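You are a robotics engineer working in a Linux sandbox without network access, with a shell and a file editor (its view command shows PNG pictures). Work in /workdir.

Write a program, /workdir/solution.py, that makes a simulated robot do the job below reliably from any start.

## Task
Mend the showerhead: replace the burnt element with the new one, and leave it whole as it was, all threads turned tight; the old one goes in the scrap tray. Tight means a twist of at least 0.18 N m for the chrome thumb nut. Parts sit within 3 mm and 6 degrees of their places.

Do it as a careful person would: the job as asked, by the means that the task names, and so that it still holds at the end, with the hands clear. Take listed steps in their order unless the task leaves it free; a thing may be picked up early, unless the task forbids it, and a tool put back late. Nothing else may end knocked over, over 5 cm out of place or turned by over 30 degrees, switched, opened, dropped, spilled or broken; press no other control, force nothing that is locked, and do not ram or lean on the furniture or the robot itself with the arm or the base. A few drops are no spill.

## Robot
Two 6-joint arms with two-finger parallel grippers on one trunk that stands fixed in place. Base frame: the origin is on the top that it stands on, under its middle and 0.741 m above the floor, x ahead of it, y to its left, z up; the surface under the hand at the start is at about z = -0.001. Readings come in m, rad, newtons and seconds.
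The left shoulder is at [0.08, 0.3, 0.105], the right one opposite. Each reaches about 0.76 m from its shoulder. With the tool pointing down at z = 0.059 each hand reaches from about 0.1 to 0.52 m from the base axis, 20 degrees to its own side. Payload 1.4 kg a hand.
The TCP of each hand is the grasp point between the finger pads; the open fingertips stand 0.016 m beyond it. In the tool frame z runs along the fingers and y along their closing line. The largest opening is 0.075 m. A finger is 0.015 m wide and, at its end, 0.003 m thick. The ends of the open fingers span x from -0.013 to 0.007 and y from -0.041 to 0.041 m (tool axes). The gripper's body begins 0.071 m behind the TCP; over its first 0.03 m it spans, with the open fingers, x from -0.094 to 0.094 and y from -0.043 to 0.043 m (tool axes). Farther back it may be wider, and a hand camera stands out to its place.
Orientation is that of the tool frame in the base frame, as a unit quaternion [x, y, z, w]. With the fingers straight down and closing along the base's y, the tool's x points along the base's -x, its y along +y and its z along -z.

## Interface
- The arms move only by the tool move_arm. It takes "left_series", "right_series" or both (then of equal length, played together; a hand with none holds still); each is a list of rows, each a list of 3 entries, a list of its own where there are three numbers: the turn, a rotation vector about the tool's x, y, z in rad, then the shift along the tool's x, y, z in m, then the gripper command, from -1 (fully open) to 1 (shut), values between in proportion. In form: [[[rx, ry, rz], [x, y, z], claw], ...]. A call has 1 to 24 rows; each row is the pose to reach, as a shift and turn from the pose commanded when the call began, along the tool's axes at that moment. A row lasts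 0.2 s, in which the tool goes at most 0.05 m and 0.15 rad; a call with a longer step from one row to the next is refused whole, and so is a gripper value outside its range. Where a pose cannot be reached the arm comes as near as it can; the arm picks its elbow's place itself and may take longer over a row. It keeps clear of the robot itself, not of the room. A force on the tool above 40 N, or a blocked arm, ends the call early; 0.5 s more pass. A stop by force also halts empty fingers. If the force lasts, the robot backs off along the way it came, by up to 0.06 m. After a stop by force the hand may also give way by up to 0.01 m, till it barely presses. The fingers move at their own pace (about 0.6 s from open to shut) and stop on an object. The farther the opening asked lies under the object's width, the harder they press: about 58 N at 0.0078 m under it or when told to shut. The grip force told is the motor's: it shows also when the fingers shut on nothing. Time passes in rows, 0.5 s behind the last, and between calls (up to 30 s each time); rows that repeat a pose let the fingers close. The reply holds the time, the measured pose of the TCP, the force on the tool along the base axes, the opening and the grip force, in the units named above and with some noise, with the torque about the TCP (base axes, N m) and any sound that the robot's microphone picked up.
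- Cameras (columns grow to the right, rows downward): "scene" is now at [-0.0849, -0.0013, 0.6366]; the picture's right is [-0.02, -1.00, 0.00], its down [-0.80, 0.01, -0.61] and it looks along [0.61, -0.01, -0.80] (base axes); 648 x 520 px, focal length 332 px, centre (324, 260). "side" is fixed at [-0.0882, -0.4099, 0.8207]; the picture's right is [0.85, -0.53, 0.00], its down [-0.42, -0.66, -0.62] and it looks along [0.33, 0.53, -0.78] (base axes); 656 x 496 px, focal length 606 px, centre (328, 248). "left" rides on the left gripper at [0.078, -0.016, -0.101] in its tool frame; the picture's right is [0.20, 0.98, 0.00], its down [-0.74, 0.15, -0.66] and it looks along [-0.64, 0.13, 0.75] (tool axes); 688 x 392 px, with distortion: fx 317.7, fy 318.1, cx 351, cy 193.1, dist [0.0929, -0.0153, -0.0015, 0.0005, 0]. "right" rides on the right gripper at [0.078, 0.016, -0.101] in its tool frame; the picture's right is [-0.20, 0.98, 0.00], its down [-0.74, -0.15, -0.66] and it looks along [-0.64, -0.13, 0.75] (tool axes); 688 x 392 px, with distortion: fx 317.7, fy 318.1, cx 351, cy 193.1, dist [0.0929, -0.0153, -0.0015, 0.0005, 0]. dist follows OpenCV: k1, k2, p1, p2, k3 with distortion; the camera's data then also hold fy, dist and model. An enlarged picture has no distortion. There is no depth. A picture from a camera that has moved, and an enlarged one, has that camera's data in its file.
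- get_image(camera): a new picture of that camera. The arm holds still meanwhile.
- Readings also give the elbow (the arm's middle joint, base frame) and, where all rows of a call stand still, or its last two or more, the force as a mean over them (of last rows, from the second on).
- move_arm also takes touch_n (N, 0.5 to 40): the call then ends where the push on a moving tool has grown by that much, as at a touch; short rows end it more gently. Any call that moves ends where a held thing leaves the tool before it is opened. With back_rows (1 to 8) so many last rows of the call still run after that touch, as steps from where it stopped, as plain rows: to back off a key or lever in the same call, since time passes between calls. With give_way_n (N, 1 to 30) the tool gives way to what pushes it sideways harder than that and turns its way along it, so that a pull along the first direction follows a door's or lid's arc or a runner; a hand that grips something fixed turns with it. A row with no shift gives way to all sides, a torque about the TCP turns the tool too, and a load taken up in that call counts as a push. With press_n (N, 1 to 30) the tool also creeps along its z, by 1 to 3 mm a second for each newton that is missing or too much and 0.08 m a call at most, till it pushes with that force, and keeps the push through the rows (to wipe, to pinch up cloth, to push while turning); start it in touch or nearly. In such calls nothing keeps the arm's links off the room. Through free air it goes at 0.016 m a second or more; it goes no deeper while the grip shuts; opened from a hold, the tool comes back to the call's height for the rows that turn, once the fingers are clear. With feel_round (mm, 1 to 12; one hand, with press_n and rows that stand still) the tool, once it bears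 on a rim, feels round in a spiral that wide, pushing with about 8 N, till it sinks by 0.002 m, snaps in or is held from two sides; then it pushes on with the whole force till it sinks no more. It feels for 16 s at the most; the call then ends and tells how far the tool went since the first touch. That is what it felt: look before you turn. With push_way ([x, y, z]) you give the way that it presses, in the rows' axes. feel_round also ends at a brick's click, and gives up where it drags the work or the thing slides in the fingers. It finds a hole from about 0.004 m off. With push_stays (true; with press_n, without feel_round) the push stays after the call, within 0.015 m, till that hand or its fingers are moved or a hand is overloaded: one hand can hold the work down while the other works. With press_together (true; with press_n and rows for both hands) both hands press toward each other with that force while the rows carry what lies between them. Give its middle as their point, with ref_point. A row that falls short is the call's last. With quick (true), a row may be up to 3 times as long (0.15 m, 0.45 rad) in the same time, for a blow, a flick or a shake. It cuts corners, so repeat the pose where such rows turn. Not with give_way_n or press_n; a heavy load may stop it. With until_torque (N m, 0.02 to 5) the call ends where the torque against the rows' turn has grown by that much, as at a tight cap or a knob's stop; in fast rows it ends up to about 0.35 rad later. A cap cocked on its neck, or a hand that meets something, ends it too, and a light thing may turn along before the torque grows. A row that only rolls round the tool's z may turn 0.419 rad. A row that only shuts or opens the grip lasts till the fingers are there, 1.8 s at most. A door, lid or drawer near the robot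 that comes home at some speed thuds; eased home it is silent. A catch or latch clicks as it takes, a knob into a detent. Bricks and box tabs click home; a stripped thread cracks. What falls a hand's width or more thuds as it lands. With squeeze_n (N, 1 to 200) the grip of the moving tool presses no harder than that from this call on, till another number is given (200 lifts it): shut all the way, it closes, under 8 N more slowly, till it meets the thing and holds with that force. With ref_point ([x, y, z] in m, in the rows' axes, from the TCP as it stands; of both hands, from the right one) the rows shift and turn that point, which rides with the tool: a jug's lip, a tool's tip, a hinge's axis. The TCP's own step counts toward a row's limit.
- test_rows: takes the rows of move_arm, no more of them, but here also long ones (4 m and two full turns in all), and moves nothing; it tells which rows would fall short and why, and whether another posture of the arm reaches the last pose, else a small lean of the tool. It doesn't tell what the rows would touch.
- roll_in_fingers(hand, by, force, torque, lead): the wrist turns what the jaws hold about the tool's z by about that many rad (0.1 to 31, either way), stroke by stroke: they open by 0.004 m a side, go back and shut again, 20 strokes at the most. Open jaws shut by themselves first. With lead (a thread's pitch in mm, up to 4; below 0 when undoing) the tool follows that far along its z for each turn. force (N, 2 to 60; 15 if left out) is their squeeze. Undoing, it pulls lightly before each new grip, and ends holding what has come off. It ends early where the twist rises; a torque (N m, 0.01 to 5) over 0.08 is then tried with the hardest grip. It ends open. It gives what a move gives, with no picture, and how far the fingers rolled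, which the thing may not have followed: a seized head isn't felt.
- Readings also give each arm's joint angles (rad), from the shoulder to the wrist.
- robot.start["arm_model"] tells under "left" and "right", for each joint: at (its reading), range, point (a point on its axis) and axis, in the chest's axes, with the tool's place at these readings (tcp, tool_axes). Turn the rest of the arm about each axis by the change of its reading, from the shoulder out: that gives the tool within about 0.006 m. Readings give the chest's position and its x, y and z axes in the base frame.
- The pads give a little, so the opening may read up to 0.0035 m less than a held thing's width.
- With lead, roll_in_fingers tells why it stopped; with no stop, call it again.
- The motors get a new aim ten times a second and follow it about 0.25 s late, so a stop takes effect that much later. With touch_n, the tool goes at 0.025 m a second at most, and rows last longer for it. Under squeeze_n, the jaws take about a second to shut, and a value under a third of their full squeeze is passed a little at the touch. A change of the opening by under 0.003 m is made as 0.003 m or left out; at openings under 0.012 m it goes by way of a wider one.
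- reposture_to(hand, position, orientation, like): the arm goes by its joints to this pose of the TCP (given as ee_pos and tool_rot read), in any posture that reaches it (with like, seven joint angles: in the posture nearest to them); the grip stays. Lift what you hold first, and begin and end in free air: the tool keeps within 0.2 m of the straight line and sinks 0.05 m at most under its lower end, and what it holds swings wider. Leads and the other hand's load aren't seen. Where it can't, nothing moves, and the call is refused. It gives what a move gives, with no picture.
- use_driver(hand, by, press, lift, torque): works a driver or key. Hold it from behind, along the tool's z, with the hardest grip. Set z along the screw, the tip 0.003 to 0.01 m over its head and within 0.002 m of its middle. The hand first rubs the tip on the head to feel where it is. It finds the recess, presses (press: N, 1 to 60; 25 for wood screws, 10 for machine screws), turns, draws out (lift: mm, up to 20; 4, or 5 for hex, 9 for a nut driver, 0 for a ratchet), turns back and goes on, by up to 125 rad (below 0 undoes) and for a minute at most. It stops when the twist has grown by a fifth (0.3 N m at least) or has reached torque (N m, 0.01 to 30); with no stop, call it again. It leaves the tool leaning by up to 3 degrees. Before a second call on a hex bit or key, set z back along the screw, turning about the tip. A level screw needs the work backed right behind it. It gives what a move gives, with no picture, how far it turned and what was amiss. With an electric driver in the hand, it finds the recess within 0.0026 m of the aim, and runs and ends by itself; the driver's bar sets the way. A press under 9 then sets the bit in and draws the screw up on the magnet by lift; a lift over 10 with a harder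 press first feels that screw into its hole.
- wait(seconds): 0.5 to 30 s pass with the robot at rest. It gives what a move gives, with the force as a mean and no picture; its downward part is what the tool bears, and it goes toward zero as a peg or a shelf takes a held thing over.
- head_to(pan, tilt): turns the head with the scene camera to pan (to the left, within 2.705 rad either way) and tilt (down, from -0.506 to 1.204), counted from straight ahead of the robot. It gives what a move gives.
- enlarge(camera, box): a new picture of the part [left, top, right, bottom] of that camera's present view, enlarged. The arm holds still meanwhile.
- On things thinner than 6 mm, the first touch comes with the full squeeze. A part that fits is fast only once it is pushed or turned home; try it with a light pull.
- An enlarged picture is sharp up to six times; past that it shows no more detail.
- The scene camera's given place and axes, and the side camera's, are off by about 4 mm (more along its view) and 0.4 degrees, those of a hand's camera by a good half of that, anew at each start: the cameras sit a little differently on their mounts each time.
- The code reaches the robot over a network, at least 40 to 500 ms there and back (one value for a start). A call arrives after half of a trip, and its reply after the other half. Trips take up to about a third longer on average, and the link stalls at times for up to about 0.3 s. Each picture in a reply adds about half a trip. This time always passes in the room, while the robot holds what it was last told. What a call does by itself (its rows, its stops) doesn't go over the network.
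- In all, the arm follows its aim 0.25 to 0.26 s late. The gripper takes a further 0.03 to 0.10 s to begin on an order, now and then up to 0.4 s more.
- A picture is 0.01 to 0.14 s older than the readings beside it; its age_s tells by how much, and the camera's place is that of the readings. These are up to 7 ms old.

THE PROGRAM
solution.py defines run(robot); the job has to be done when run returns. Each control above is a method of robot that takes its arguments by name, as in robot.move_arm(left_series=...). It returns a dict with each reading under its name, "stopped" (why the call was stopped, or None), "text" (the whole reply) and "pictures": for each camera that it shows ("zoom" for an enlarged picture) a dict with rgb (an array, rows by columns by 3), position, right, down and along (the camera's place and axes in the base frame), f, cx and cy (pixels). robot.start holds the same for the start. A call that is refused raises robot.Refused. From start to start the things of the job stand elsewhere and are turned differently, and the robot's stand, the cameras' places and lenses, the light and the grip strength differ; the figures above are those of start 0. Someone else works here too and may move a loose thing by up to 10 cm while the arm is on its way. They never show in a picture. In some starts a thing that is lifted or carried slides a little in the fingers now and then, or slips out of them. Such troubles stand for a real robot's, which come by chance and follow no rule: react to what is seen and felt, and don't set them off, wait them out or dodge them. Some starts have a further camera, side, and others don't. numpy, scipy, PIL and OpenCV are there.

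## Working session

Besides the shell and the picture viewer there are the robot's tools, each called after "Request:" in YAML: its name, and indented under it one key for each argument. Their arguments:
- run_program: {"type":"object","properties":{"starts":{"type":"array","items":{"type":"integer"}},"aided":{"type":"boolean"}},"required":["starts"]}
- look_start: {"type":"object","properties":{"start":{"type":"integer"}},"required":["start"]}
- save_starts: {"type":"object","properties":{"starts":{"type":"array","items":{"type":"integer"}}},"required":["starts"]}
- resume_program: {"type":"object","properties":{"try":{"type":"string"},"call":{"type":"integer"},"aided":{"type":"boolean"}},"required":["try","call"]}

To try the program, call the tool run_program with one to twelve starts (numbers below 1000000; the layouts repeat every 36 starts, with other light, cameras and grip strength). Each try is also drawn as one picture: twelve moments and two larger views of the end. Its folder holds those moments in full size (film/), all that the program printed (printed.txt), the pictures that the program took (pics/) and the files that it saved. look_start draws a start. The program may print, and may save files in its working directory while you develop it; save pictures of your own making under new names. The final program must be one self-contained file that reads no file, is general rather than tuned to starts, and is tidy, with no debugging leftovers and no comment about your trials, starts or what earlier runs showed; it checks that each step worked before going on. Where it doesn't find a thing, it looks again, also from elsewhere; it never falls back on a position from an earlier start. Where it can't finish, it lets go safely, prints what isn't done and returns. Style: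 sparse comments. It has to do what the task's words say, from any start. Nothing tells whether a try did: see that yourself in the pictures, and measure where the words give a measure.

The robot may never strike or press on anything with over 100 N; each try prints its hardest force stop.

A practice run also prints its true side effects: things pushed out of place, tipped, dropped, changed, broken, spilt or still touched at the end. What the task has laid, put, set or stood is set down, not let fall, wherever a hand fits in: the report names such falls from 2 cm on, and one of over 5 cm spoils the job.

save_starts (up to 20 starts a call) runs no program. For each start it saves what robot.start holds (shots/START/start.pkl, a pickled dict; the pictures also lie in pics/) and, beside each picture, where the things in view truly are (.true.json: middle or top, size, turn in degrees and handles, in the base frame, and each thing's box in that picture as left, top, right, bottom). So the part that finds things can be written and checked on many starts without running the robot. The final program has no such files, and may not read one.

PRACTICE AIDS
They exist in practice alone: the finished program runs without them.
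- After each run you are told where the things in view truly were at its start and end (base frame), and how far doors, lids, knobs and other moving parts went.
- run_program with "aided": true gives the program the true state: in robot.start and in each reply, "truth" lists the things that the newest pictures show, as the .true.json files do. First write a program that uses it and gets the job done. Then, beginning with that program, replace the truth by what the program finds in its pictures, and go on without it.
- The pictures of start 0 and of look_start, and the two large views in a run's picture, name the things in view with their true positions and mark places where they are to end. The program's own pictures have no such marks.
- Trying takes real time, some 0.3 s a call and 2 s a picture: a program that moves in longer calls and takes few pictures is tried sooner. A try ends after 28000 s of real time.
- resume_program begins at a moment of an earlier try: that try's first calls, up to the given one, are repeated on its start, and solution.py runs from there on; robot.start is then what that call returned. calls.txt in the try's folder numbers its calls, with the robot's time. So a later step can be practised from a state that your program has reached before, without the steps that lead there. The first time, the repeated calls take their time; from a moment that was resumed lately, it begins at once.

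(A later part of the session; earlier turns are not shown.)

View /workdir/tmp/a.png

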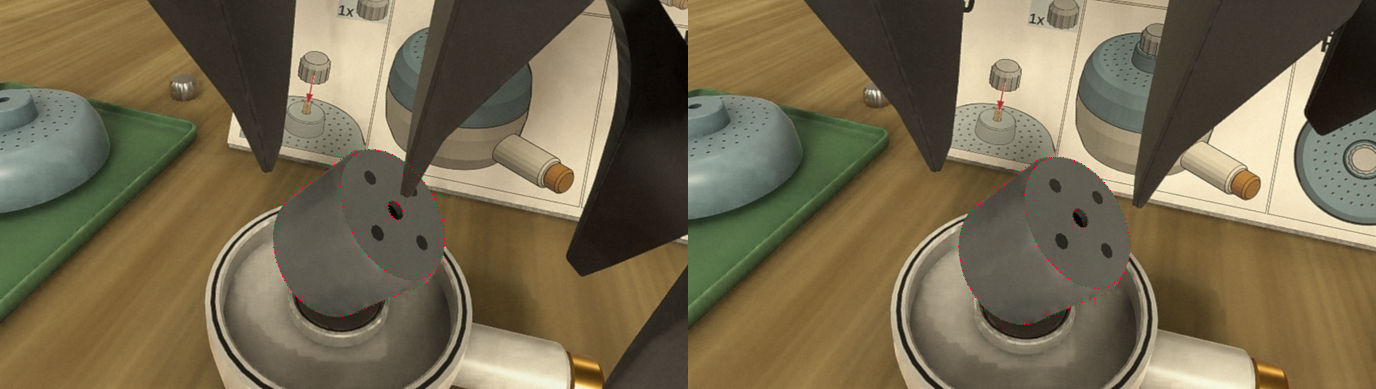

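```bash
cd /workdir && cat mk.sh sm.sh lg.sh && wc -l dev/*.py && cat dev/job.py
```

```text
cd /workdir; cat dev/vis.py dev/shapes.py dev/scene.py dev/arm.py dev/job.py dev/hooks.py > solution.py; echo "RESUME='${1:+/workdir/runs/$1.pkl}'" >> solution.py; python -c "import solution"
for d in $(ls -dv runs/$1_*); do echo "## ${d#runs/} $(grep '^== [0-9]' $d/dbg.txt | awk '{printf "%s:%s ",$2,$(NF-1)}')"; ./lg.sh "${d#runs/}/../${d#runs/}" >/dev/null 2>&1; cat $d/dbg.txt | sed 's/  */ /g' | grep -E '^(== [DF]|TROUBLE|STOP|SHORT|MOVED|HEARD|stance|.*Error)' | grep -vE 'HEARD [0-9]* (pop|snap)$' | sed 's/) body:.*//; s/; the commanded pose is now the measured one//; s/\(DONE [0-9]*\).*/\1/' | cut -c1-${2:-130}; done
cat runs/$1/dbg.txt | sed 's/  */ /g; s/\[ /[/g; s/ \]/]/g; s/\(\.[0-9][0-9][0-9]\)[0-9]*/\1/g'
   335 dev/arm.py
   109 dev/base.py
    48 dev/cal.py
    18 dev/e1.py
    37 dev/e10.py
    38 dev/e11.py
    23 dev/e12.py
    33 dev/e13.py
    36 dev/e14.py
    36 dev/e15.py
    43 dev/e16.py
    49 dev/e17.py
    54 dev/e18.py
    43 dev/e19.py
    29 dev/e2.py
    18 dev/e20.py
    22 dev/e3.py
    15 dev/e4.py
    11 dev/e5.py
    13 dev/e6.py
    25 dev/e7.py
    22 dev/e8.py
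    23 dev/e9.py
    42 dev/hooks.py
    17 dev/hooks0.py
   858 dev/job.py
    75 dev/scene.py
    42 dev/shapes.py
    65 dev/util.py
   247 dev/vis.py
     7 dev/x1.py
  2433 total


class Job:
    """The right hand steadies the head by its pipe and takes the scrap away; the left hand does the rest."""

    def __init__(self, robot):
        self.link = Link(robot)
        self.troubles = (Trouble, robot.Refused)
        self.arms = self.left, self.right = Arm(self.link, 'left'), Arm(self.link, 'right')
        self.cameras = []
        self.foot, self.axis, self.yaw, self.table = None, UP, None, 0.0
        self.stack = [OLD, CHAMBER, PLATE, NUT]
        self.lies = {}
        self.stance = {}
        self.fast, self.dropped = {NUT, OLD}, set()
        self.steadied = False
        self.turned = 0.0

    # Moving about

    def clear_height(self, arm):
        return self.table + STUD_TIP + 14 * MM + max(arm.part.grip if arm.part else 0, 16 * MM)

    def rise(self, arm):
        p = arm.aim()[0]
        if p[2] < self.clear_height(arm) - 3 * MM:
            arm.move(np.r_[p[:2], self.clear_height(arm)], pace=(12 if arm.part else 20) * MM, free=False)

    def travel(self, arm, p, R):
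        self.rise(arm)
        above = np.r_[p[:2], max(p[2], self.clear_height(arm))]
        arm.move(above, R, (22 if arm.part else 30) * MM)
        if above[2] > p[2]:
            arm.move(p, R, 15 * MM)

    def park(self, arm):
        heading = np.sign(arm.base[1])
        pose = arm.base + 0.27 * level(heading) + 0.18 * UP, hand_axes(heading, 0.5)
        if np.linalg.norm(arm.aim()[0] - pose[0]) > 0.04:
            self.travel(arm, *pose)
            arm.reposture(*pose)

    def obstacles(self, part):
        things = [(at, other.shape) for other, at in self.lies.items() if other is not part]
        return things + [(self.foot + out * level(self.yaw), POST) for out in (0.07, 0.085, 0.1)] + [
            (self.foot, head_shape(self.stack))]

    def approach(self, arm, part, foot):
        """Hand orientation for gripping an upright part at foot without touching the others, or None."""
        things, grip = self.obstacles(part), foot + part.grip * UP
        for offset in sorted(np.arange(-8, 9) * 0.2, key=abs):
            R = hand_axes(arm.heading(foot) + offset, self.stance[arm][1])
            hull = arm.hull(grip, R, part.opening)
            if (all(shape.gap(hull - at) > 14 * MM for at, shape in things)
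                    and arm.can_visit((grip + 50 * MM * UP, R), (grip, R))):
                return R
        return None

    # Finding things

    def scan(self, shape, near, least, upright=True):
        """Places where the shape seems to stand, nearest first, by the fixed cameras and then by the hands'."""
        tiles = [np.array([x, y, self.table]) for x in (0.17, 0.3, 0.43) for y in np.arange(-0.39, 0.6, 0.13)]
        tiles = [np.r_[near[:2], self.table]] + sorted(tiles, key=lambda tile: apart(tile, near))
        for camera in self.cameras + [None]:
            for tile in tiles if camera is self.cameras[0] else tiles[:8]:
                eye = camera or self.lookout(tile)
                if eye:
                    view = eye.look(tile + shape.height / 2 * UP, 0.085 + 1.3 * shape.radius)
                    spot, _, _, score = view.placed(shape, tile, 0.08, 8 * MM, upright)
                    if score > least and apart(spot, tile) < 0.11:
                        yield spot

    def lookout(self, point):
        """Turn a free hand's camera toward the point."""
        arm = self.left if point[1] > -0.1 or self.steadied else self.right
        heading = np.clip(arm.heading(point), -1, 1)
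        pose = arm.base + 0.21 * level(heading) + 0.17 * UP, hand_axes(heading, 0.2)
        if arm.part or not arm.can_visit(pose):
            return None
        self.travel(arm, *pose)
        return arm

    def locate_head(self):
        """Find the head and its pipe from afar."""
        shape = head_shape(self.stack)
        near = (self.left.base + self.right.base) / 2 + [0.24, 0, 0] if self.foot is None else self.foot
        for guess in self.scan(shape, near, 0.42):
            for camera in self.cameras:
                view = camera.look(guess + 0.05 * UP, 0.125)
                foot, score = view.standing(shape, guess, 20 * MM, 8 * MM)
                yaw, sure = pipe_yaw(view, foot)
                note('head', foot * 1000, round(score, 2), np.degrees(yaw).round(1), round(sure, 2), tr('body'))
                if score > 0.42 and sure > 0.4:
                    if self.stance:
                        foot = view.on_level(view.pixels(foot), self.table)
                    self.foot, self.axis, self.yaw = foot, UP, yaw
                    return
        raise Trouble('the showerhead was not found')

    def survey(self):
        """Plan of the table, and the parts tray and scrap tray on it."""
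        for camera in self.cameras:
            plan = Plan(camera.look(self.foot, 1.0), self.table)
            trays = plan.tray(PARTS_TRAY, -1), plan.tray(SCRAP_TRAY, 1)
            yield plan, trays

    def calibrate(self):
        """Fit both arms' joint offsets and sag to their cameras' views of the head."""
        shape, middle, seen = head_shape(self.stack), 70 * MM, []
        prior = np.r_[np.tile([0.03, 0.02, 0.02, 0.05, 0.05, 0.05, 0.002, 0.01], 2), [4 * MM] * 3]

        def misfit(x):
            self.left.error, self.right.error, shift = np.split(x * prior, [8, 16])
            rows = [x]
            for arm, q, centre, axis in seen:
                spin, offset = arm.correction(q)
                rows += [(spin @ centre + offset - self.foot - middle * UP - shift) / (0.7 * MM), (spin @ axis)[:2] / 0.005]
            return np.concatenate(rows)

        best = np.zeros(19)
        misfit(best)
        for arm in self.arms:
            inward, count = np.sign(arm.base[1]), 0
            for offset, distance, height, tilt in ((0.01, 0.19, 0.245, 0.49), (0.5, 0.21, 0.15, 0.8), (0.45, 0.14, 0.21, 0.4),
                                                   (-0.4, 0.15, 0.21, 0.45), (0.01, 0.125, 0.22, 0.3)):
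                for wider in np.arange(0, 1, 0.2):
                    heading = arm.heading(self.foot) + inward * (offset + np.sign(offset) * wider)
                    R = hand_axes(heading, tilt + wider / 4)
                    p = self.foot - distance * (1 + wider / 3) * level(heading) + height * UP - R @ (arm.eye - arm.PAD)
                    if arm.can_visit((p, R)):
                        break
                else:
                    continue
                arm.move(p, R)
                picture, q = arm.picture(self.foot + 0.06 * UP, 0.075), arm.joints()
                spin, shift = arm.correction(q)
                play = 20 * MM if count else 50 * MM
                foot, axis, score = View(picture, spin, shift).search(shape, self.foot, UP, play, 0.08,
                                                                      np.arange(-2, 3) * play / 4)
                note(arm.side, 'cal', round(wider, 1), ((foot - self.foot) * 1000).round(1), np.degrees(axis[:2]).round(1), round(score, 2))
                if score > 0.42:
                    seen.append((arm, q, (foot + middle * axis - shift) @ spin, axis @ spin))
                    best, count = least_squares(misfit, best).x, count + 1
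                    misfit(best)
            self.park(arm)
            if count < 3:
                raise Trouble(f'the {arm.side} camera did not find the showerhead')
        note('cal', (best * prior * 1000).round(1), abs(misfit(best)[19:]).max())
        before = self.foot
        self.locate_head()
        if apart(before, self.foot) > 3 * MM:
            raise Trouble('the showerhead moved')
        for camera in self.cameras:
            foot, score = camera.look(self.foot + 0.05 * UP, 0.125).standing(shape, self.foot, 25 * MM, 8 * MM)
            if score > 0.42:
                camera.shift += before + (best * prior)[16:] - foot
        self.foot = before + (best * prior)[16:]
        self.table = self.foot[2]

    def get_ready(self):
        self.link.call('head_to', pan=0.0, tilt=1.0)
        for arm in self.arms:
            if not self.cameras:
                arm.reposture(arm.base + [0.3, 0, 0.17], hand_axes(0, 0.4))
            arm.fingers(arm.OPEN)
            self.park(arm)
            if not arm.find_mount():
                self.lookout(arm.base + [1, 0, 0])
                arm.find_mount()
                self.park(arm)
        self.cameras = [Camera(self.link, name) for name in ('scene', 'side') if name in self.link.robot.start['pictures']]
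        self.locate_head()
        self.calibrate()

    def inspect(self, arm, finely=False):
        """Measure the head closely. Returns how far its top part stands above its seat, or None if that is not there."""
        heading, tilt = self.stance[arm]
        R, shape = hand_axes(heading, tilt), head_shape(self.stack)
        for attempt in range(3):
            top = np.r_[self.foot[:2], self.clear_height(arm)]
            places = [top - back * level(heading) for back in np.arange(0.2 * tilt - 0.04 + 0.015 * attempt, 0, -0.01)]
            place = next((p for p in places if arm.suits(p, R)), top)
            self.travel(arm, place, R)
            if finely:
                arm.sidle(place, R)
            view = arm.look(self.foot + 0.075 * UP, 0.065)
            foot, axis, score = view.search(shape, self.foot, UP, 15 * MM, 0.03, np.arange(-8, 9, 4) * MM)
            keep('inspect', view)
            if score > 0.35:
                break
            note('inspect failed', score)
            if attempt == 0 and not self.steadied:
                self.park(arm)
                self.locate_head()
        else:
            return None
        self.foot, self.axis = foot, axis
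        if not self.stack:
            note('inspect', (foot * 1000).round(1), np.degrees(axis[:2]).round(1), round(score, 2))
            return 0.0
        part = self.stack[-1]
        fits = [view.fit(part.shape, foot + (part.seat + h * MM) * axis, axis, 0.6 * MM, 0.01, 4) for h in range(8)]
        at, _, sure = max(fits, key=lambda fit: fit[2])
        middle = part.shape.height / 2
        height = np.linalg.lstsq(np.c_[axis, at + middle * axis - view.eye], view.eye - foot, rcond=None)[0][0] - middle - part.seat
        note('inspect', (foot * 1000).round(1), np.degrees(axis[:2]).round(1), round(score, 2), part.name, round(height * 1000, 1), round(sure, 2), tr(part.name))
        if finely and part is PLATE:
            middle = foot + NUT.seat * axis + STUD.height / 2 * UP
            stud, _, score = view.search(STUD, foot + NUT.seat * axis, axis, 3 * MM, 0.01)
            if score > 0.45:
                self.foot = foot + view.on_level(view.pixels(stud + STUD.height / 2 * UP), middle[2]) - middle
        return height if sure > (0.25 if part is NUT else 0.37) else None

    def on_stud(self, arm, part):
        """Check a part that was last known at the head; one that is not on the stud is noted as lying nearby."""
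        if arm.part is part or apart(self.lies.get(part, self.foot), self.foot) > 0.07:
            return False
        below = [other for other in self.stack if other is not part]
        last = self.lies.pop(part, np.r_[self.foot[:2], self.table])
        self.stack = below + [part]
        if self.inspect(arm) is None:
            self.stack, self.lies[part] = below, last
        return part in self.stack

    def guesses(self, arm, part):
        last = self.lies[part]
        if apart(last, self.foot) > 0.07:
            yield last
        self.unsteady()
        self.park(arm)
        for upright in (False,) if part in self.dropped else (True, False):
            for spot in self.scan(part.shape, last, 0.38, upright):
                if all(apart(spot, at) > shape.radius for at, shape in self.obstacles(part)):
                    yield spot

    def sight(self, arm, part, spot, play, upright):
        view = arm.look(spot + part.shape.height / 2 * UP, part.shape.radius + 30 * MM)
        found = view.placed(part.shape, spot, play, 5 * MM, upright)
        keep('find', view)
        note('find', (found[0] * 1000).round(1), ((found[0] - spot) * 1000).round(1), found[2].round(2), round(found[3], 2), tr(part.name))
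        return found

    def find(self, arm, part):
        """Look closely at a loose part. Returns its foot and axis."""
        if apart(self.lies[part], self.foot) < 0.07:
            self.inspect(arm)
            view = arm.look(self.foot + 0.08 * UP, 0.08)
            foot, axis, score = view.tumbled(part.shape, self.foot + 0.08 * UP, 50 * MM)
            keep('perch', view)
            note('perch', (foot * 1000).round(1), axis.round(2), round(score, 2), tr(part.name))
            if score > 0.45:
                return foot, axis
        for guess in self.guesses(arm, part):
            R, above = self.approach(arm, part, guess), guess + (part.grip + 50 * MM) * UP
            if R is None:
                R, above[2] = hand_axes(arm.heading(guess), 0.35), self.clear_height(arm)
            tilts = np.arccos(-R[2, 2]) - np.arange(0.14, 0.7, 0.07)
            R = next((S for S in turn(np.outer(tilts, R[:, 1])) @ R if arm.can_visit((above, S))), None)
            if R is None:
                note('no approach', guess)
                continue
            self.travel(arm, above, R)
            spot, foot, axis, score = self.sight(arm, part, guess, 30 * MM, part not in self.dropped)
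            if score < 0.4 and part not in self.dropped:
                spot, foot, axis, score = self.sight(arm, part, guess, 30 * MM, False)
            if score > (0.35 if axis[2] > 0.9 else 0.42):
                self.lies[part] = spot
                return foot, axis
        raise Trouble(f'the {part.name} was not found')
< truncated lines 307-562 >
...        raise Trouble('the fingers are hindered at the pipe')
        arm.trim(1.5 * MM)
        arm.fingers(0, HARDEST)
        note('pipe', st(arm), tr('body'))
        if not arm.grips(PIPE_WIDTH):
            raise Trouble('the fingers missed the pipe')
        self.steadied = True

    def unsteady(self):
        if self.steadied:
            self.park(self.left)
            self.steadied = False
            self.let_go(self.right, 56 * MM)
            self.right.move(self.right.aim()[0] + 20 * MM * level(self.yaw) + 45 * MM * UP, pace=12 * MM)
            self.park(self.right)

    # The nut

    def stroke(self, height, start, end):
        """Grip the nut, which stands this far above its seat, and give the hand's pose for the end of the turn."""
        arm, tilt = self.left, self.stance[self.left][1]
        foot = self.foot + (NUT.seat + np.clip(height, 0, 6 * MM)) * self.axis
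        grip = foot + NUT.grip * UP
        if arm.width == 0:
            self.let_go(arm, NUT.opening)
            arm.move(grip, hand_axes(start, tilt))
            self.pinch(arm, NUT, 2 * MM)
        else:
            self.grasp(arm, NUT, foot, hand_axes(start, tilt))
        return grip + (end - start) * LEAD * UP, hand_axes(end, tilt)

    def nut_height(self):
        if self.left.width == 0:
            self.let_go(self.left, NUT.opening)
        height = self.inspect(self.left)
        if height is None:
            raise Trouble('the thumb nut cannot be made out on the head')
        return height

    def unscrew(self):
        low, high = self.sweep(*self.stance[self.left])
        for _ in range(8):
            height = self.nut_height()
            for count in range(1, 8):
                self.left.move(*self.stroke(height, low, high), free=False)
                note('  un', st(self.left), tr('nut', 'body'))
                height += (high - low) * LEAD
                if (count == 7 or height > 5.5 * MM) and self.comes_away(NUT):
                    return self.lift(self.left, NUT)
        raise Trouble('the thumb nut does not come off')

    def tighten(self, end):
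        """Turn in small steps till the nut is tight or the fingers slip. Returns the greatest twist."""
        arm, twists = self.left, []
        for pose in between(arm.aim(), end, 1, 0.09):
            arm.move(*pose, free=False)
            twists.append(arm.read('torque')[2])
            note('  tw', twists[-1], np.degrees(turn_between(pose[1], arm.pose()[1])[2]).round(1), arm.read('grip_width') * 1000, (TRUTH['chrome thumb nut']['yaw'] - TRUTH['shower head body']['yaw']) % 360 if TRUTH else '')
            if twists[-1] > 0.33 or sum(twist > 0.16 for twist in twists) > 8:
                break
        return max(twists)

    def screw_down(self):
        arm = self.left
        low, high = self.sweep(*self.stance[arm])
        for _ in range(8):
            height = self.nut_height()
            for _ in range(7):
                end = self.stroke(height, high, low)
                try:
                    arm.move(*end, free=False, until_torque=0.12)
                    height -= (high - low) * LEAD
                    snug = arm.read('torque')[2] > 0.15 or height < -1 * MM
                except Stopped:
                    snug = True
                note('  on', st(self.left), tr('nut', 'body'))
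                if snug:
                    height = self.nut_height()
                    if self.tighten(self.stroke(height, high, low)) > 0.24:
                        if height > 2 * MM:
                            raise Trouble('the thumb nut binds before it is down')
                        return
        raise Trouble('the thumb nut does not tighten')

    # The steps

    def find_new_element(self):
        near = next((trays[0][0] for _, trays in self.survey() if trays[0]), self.foot)
        for foot in self.scan(NEW.shape, near, 0.45):
            self.lies[NEW] = foot
            note('new', foot * 1000, tr('new'))
            return
        raise Trouble('the new element was not found')

    def pull_free(self, part):
        """Draw the part out of its push fit, and leave it loose on its seat."""
        arm = self.left
        self.grasp_on_stud(arm, part)
        arm.fingers(0, HARDEST)
        start, self.link.heard = arm.pose()[0], ''
        for force in range(4, 38, 2):
            self.bear(force)
            note('  pull', force, st(arm), tr(part.name, 'body'))
            if 'pop' in self.link.heard or arm.pose()[0][2] > start[2] + 20 * MM:
                arm.goal = arm.reach(start + 8 * MM * UP, arm.aim()[1], arm.goal)
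                self.bear(0)
                return self.let_go(arm, part.opening)
        self.bear(0)
        raise Trouble(f'the {part.name} does not come out')

    def grasp_on_stud(self, arm, part):
        self.grasp(arm, part, self.foot + (part.seat + part.grip) * self.axis - part.grip * UP, hand_axes(*self.stance[arm]))

    def fetch(self, arm, part):
        for _ in range(6):
            if arm.part is part:
                return
            foot, axis = self.find(arm, part)
            R = self.approach(arm, part, foot) if axis[2] > 0.99 and foot[2] < self.table + 20 * MM else None
            if R is None:
                self.dropped.add(part)
                self.set_up(arm, part, foot, axis)
            else:
                self.grasp(arm, part, foot, R)
                self.lift(arm, part)
        raise Trouble(f'the {part.name} cannot be set upright')

    def lift_off(self, arm, part):
        """Lift a part off the stud, unless the body comes up with it."""
        self.grasp_on_stud(arm, part)
        start = arm.aim()[0]
        arm.move(start + 25 * MM * UP, pace=6 * MM, free=False)
        foot, _, score = arm.look(self.foot + 0.06 * UP, 0.065).search(head_shape([]), self.foot, UP, 25 * MM, 0.1)
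        note('stayed', (foot - self.foot) * 1000, score)
        if score > 0.3 and foot[2] > self.foot[2] + 8 * MM:
            arm.move(start, pace=6 * MM, free=False)
            self.fast.add(part)
            raise Trouble(f'the {part.name} sits fast')
        self.lift(arm, part)

    def take_up(self, arm, part):
        """Get a part of the head into the hand."""
        if part in self.fast:
            self.steady()
            if self.on_stud(self.left, part):
                self.unscrew() if part is NUT else self.pull_free(part)
            self.fast.remove(part)
        if not arm.part:
            self.unsteady()
            if self.on_stud(arm, part):
                self.lift_off(arm, part)
        self.fetch(arm, part)

    def take_off(self, part):
        spot = self.free_spot(part)
        self.take_up(self.left, part)
        self.lay(self.left, *spot)

    def scrap_tray(self):
        self.park(self.right)
        for _ in range(2):
            for plan, (_, tray) in self.survey():
                if tray:
                    return tray
        raise Trouble('the scrap tray was not found')

    def scrap_spot(self):
        """A place in the scrap tray, clear of where the right hand's camera comes while it holds the pipe."""
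        arm = self.right
        middle, yaw, _ = self.scrap_tray()
        grip, R = self.pipe_poses(self.yaw)[1]
        eye = grip + R @ (arm.eye - arm.PAD) + 10 * MM * level(self.yaw)
        spots = [middle + turn(yaw * UP) @ [x, y, TRAY_FLOOR] for x in np.arange(-4, 5) * 0.01 for y in (-0.015, 0, 0.015)]
        spots.sort(key=lambda spot: apart(spot, middle) - 5 * min(apart(spot, eye), 0.065)
                   - 2 * min(apart(spot, arm.base), 0.22))
        for spot in spots:
            R = self.approach(arm, OLD, spot)
            if R is not None:
                return spot, R
        raise Trouble('the scrap tray is out of reach')

    def scrap_element(self):
        self.take_up(self.right, OLD)
        spot, R = self.scrap_spot()
        self.lay(self.right, spot, R)
        middle, yaw, size = self.scrap_tray()
        foot, score = self.cameras[0].look(spot, 0.08).standing(OLD.shape, spot, 0.04, 5 * MM)
        note('scrap', spot, foot, score, Plan.beyond(foot - middle, size, yaw), tr('burnt', 'scrap'))
        if Plan.beyond((foot if score > 0.38 else self.lies[OLD]) - middle, size, yaw) > -OLD.shape.radius:
            raise Trouble('the burnt element is not in the scrap tray')

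    def aligner(self, part):
        """Measure the held part. Returns the hand's pose as a function of where the part's foot is to be."""
        arm = self.left
        p, R = arm.pose()
        upright = R @ hand_axes(0, self.stance[arm][1])[2]
        foot = p - part.grip * upright
        view = arm.look(foot + part.shape.height / 2 * upright, 1.35 * max(part.shape.radius, 22 * MM))
        keep('held', view)
        found, axis, score = max((view.search(part.shape, p - part.grip * axis, axis, 6 * MM, 0.05, np.arange(-4, 5, 2) * MM)
                                  for axis in turn(np.outer([0, -0.15, 0.15], R[:, 1])) @ upright), key=lambda r: r[2])
        note('held', ((found + part.grip * axis - p) @ R * 1000).round(1), np.degrees(np.cross(upright, axis) @ R).round(1), round(score, 2), tr(part.name))
        if score < 0.25:
            found, axis = foot, upright
        spin = hand_axes(*self.stance[arm]) @ R.T
        spin = turn(np.cross(spin @ axis, self.axis)) @ spin

        def pose(height, shift=0.0, angle=0.0):
            whole = turn(angle * self.axis) @ spin
            return self.foot + height * self.axis + shift + whole @ (p - found), whole @ R

        return pose

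    def thread_on(self, part):
        """Bring the held part's hole over the stud and peck round it till the part sinks."""
        arm, entry = self.left, STUD_TIP - part.hole
        heading = self.stance[arm][0]
        ring = [3 * MM * level(heading + angle) for angle in np.radians([0, 180, 60, 240, 120, 300])]
        self.travel(arm, np.r_[self.foot[:2], self.clear_height(arm)], hand_axes(*self.stance[arm]))
        for shift in [0 * UP] * 2 + ring + [1.7 * turn(UP / 2) @ shift for shift in ring]:
            pose = self.aligner(part)
            arm.sidle(*pose(entry + 4 * MM, shift), drop=5 * MM)
            arm.trim(0.7 * MM, (part.hole - part.grip) * UP)
            held_up = arm.move(*pose(entry - 8 * MM, shift), 2 * MM, free=False)
            note('peck', shift * 1000, st(arm), tr(part.name))
            if part is not NUT and held_up < 6.5 * MM:
                held_up = arm.move(*pose(entry - 14 * MM, shift), 2 * MM, free=False) - 3 * MM
            if held_up < 5.5 * MM:
                return lambda height, angle=0.0: pose(height, shift, angle)
            arm.move(*pose(entry + 9 * MM, shift), 5 * MM, free=False)
        self.lay(arm, *self.free_spot(part))
        raise Trouble(f'the {part.name} does not go onto the stud')

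    def start_nut(self):
        arm = self.left
        heading, tilt = self.stance[arm]
        for _ in range(5):
            pose = self.thread_on(NUT)
            angles = np.linspace(0, self.sweep(heading, tilt)[0] - heading, 15)[1:]
            arm.follow(arm.route([pose(STUD_TIP - 8 * MM, angle) for angle in angles]), free=False)
            note('start', st(arm), tr('nut'))
            if not self.comes_away(NUT):
                return
        raise Trouble('the thumb nut does not take the thread')

    def press_home(self):
        arm = self.left
        arm.goal = arm.joints()
        arm.fingers(0, HARDEST)
        for force in range(8, 38, 3):
            if 'snap' in self.link.heard:
                break
            self.bear(-force)
            note('  press', force, st(arm), tr('new'))
        self.bear(0)
        if 'snap' not in self.link.heard and self.comes_away(NEW):
            arm.move(arm.aim()[0] - 12 * MM * UP, free=False)
            raise Trouble('the new element does not snap home')

    def put_on(self, part):
        arm = self.left
        if part is NUT:
            self.steady()
        self.link.heard = ''
        if not self.on_stud(arm, part):
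            if not arm.part and self.inspect(arm, finely=True) is None:
                raise Trouble('the showerhead cannot be made out')
            self.fetch(arm, part)
            if part is NUT:
                self.steady()
                self.start_nut()
            else:
                pose = self.thread_on(part)
                arm.move(*pose(part.seat + 10 * MM), 5 * MM, free=False)
                held_up = arm.move(*pose(part.seat - 5 * MM), 3 * MM, free=False)
                note('seat', st(arm), tr(part.name))
            arm.part = None
            self.stack.append(part)
        elif part is NEW:
            self.grasp_on_stud(arm, part)
        if part is NEW:
            self.press_home()
        if part is NUT:
            self.screw_down()
        self.let_go(arm, part.opening)
        height = self.inspect(arm)
        if height is None or height > 2.7 * MM:
            raise Trouble(f'the {part.name} does not sit in its place')

    def leave(self):
        self.unsteady()
        for arm in self.arms:
            self.park(arm)
        self.locate_head()
        self.turn_head(self.yaw - self.turned, 0.15)

    def recover(self):
        """Take stock after a mishap and free the hands that hold nothing."""
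        if self.right.burden < 0:
            self.right.burden = 0.0
            self.right.play([self.right.goal + self.right.drag(self.right.goal).mean(0)] * 2)
        self.steadied = self.steadied and self.right.grips(PIPE_WIDTH)
        for arm in self.arms:
            part = arm.part
            if part and arm.grips(part.width) or arm is self.right and self.steadied:
                continue
            if part:
                self.dropped.add(part)
                self.lies[part] = np.r_[arm.pose()[0][:2], self.table + TRAY_FLOOR / 2]
            self.let_go(arm, min(max(arm.width, arm.read('grip_width') + 20 * MM), arm.OPEN))
            self.rise(arm)

    def persist(self, step, *arguments):
        seen = []
        for tries_left in range(5, -1, -1):
            try:
                if seen:
                    self.recover()
                return step(*arguments)
            except self.troubles as trouble:
                note('TROUBLE', NCALL[0], step.__name__, repr(trouble), tr(''))
                seen.append(str(trouble))
                if not tries_left or seen.count(seen[-1]) > 1 and 'not found' in seen[-1]:
                    raise

    def steps(self):
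        return [('finding the showerhead', self.get_ready),
                ('finding the new element', self.find_new_element),
                ('turning the pipe to hand', self.present_pipe),
                *[(f'taking off the {part.name}', self.take_off, part) for part in (NUT, PLATE, CHAMBER)],
                ('scrapping the burnt element', self.scrap_element),
                *[(f'fitting the {part.name}', self.put_on, part) for part in (NEW, CHAMBER, PLATE, NUT)],
                ('leaving the showerhead as it stood', self.leave)]
```

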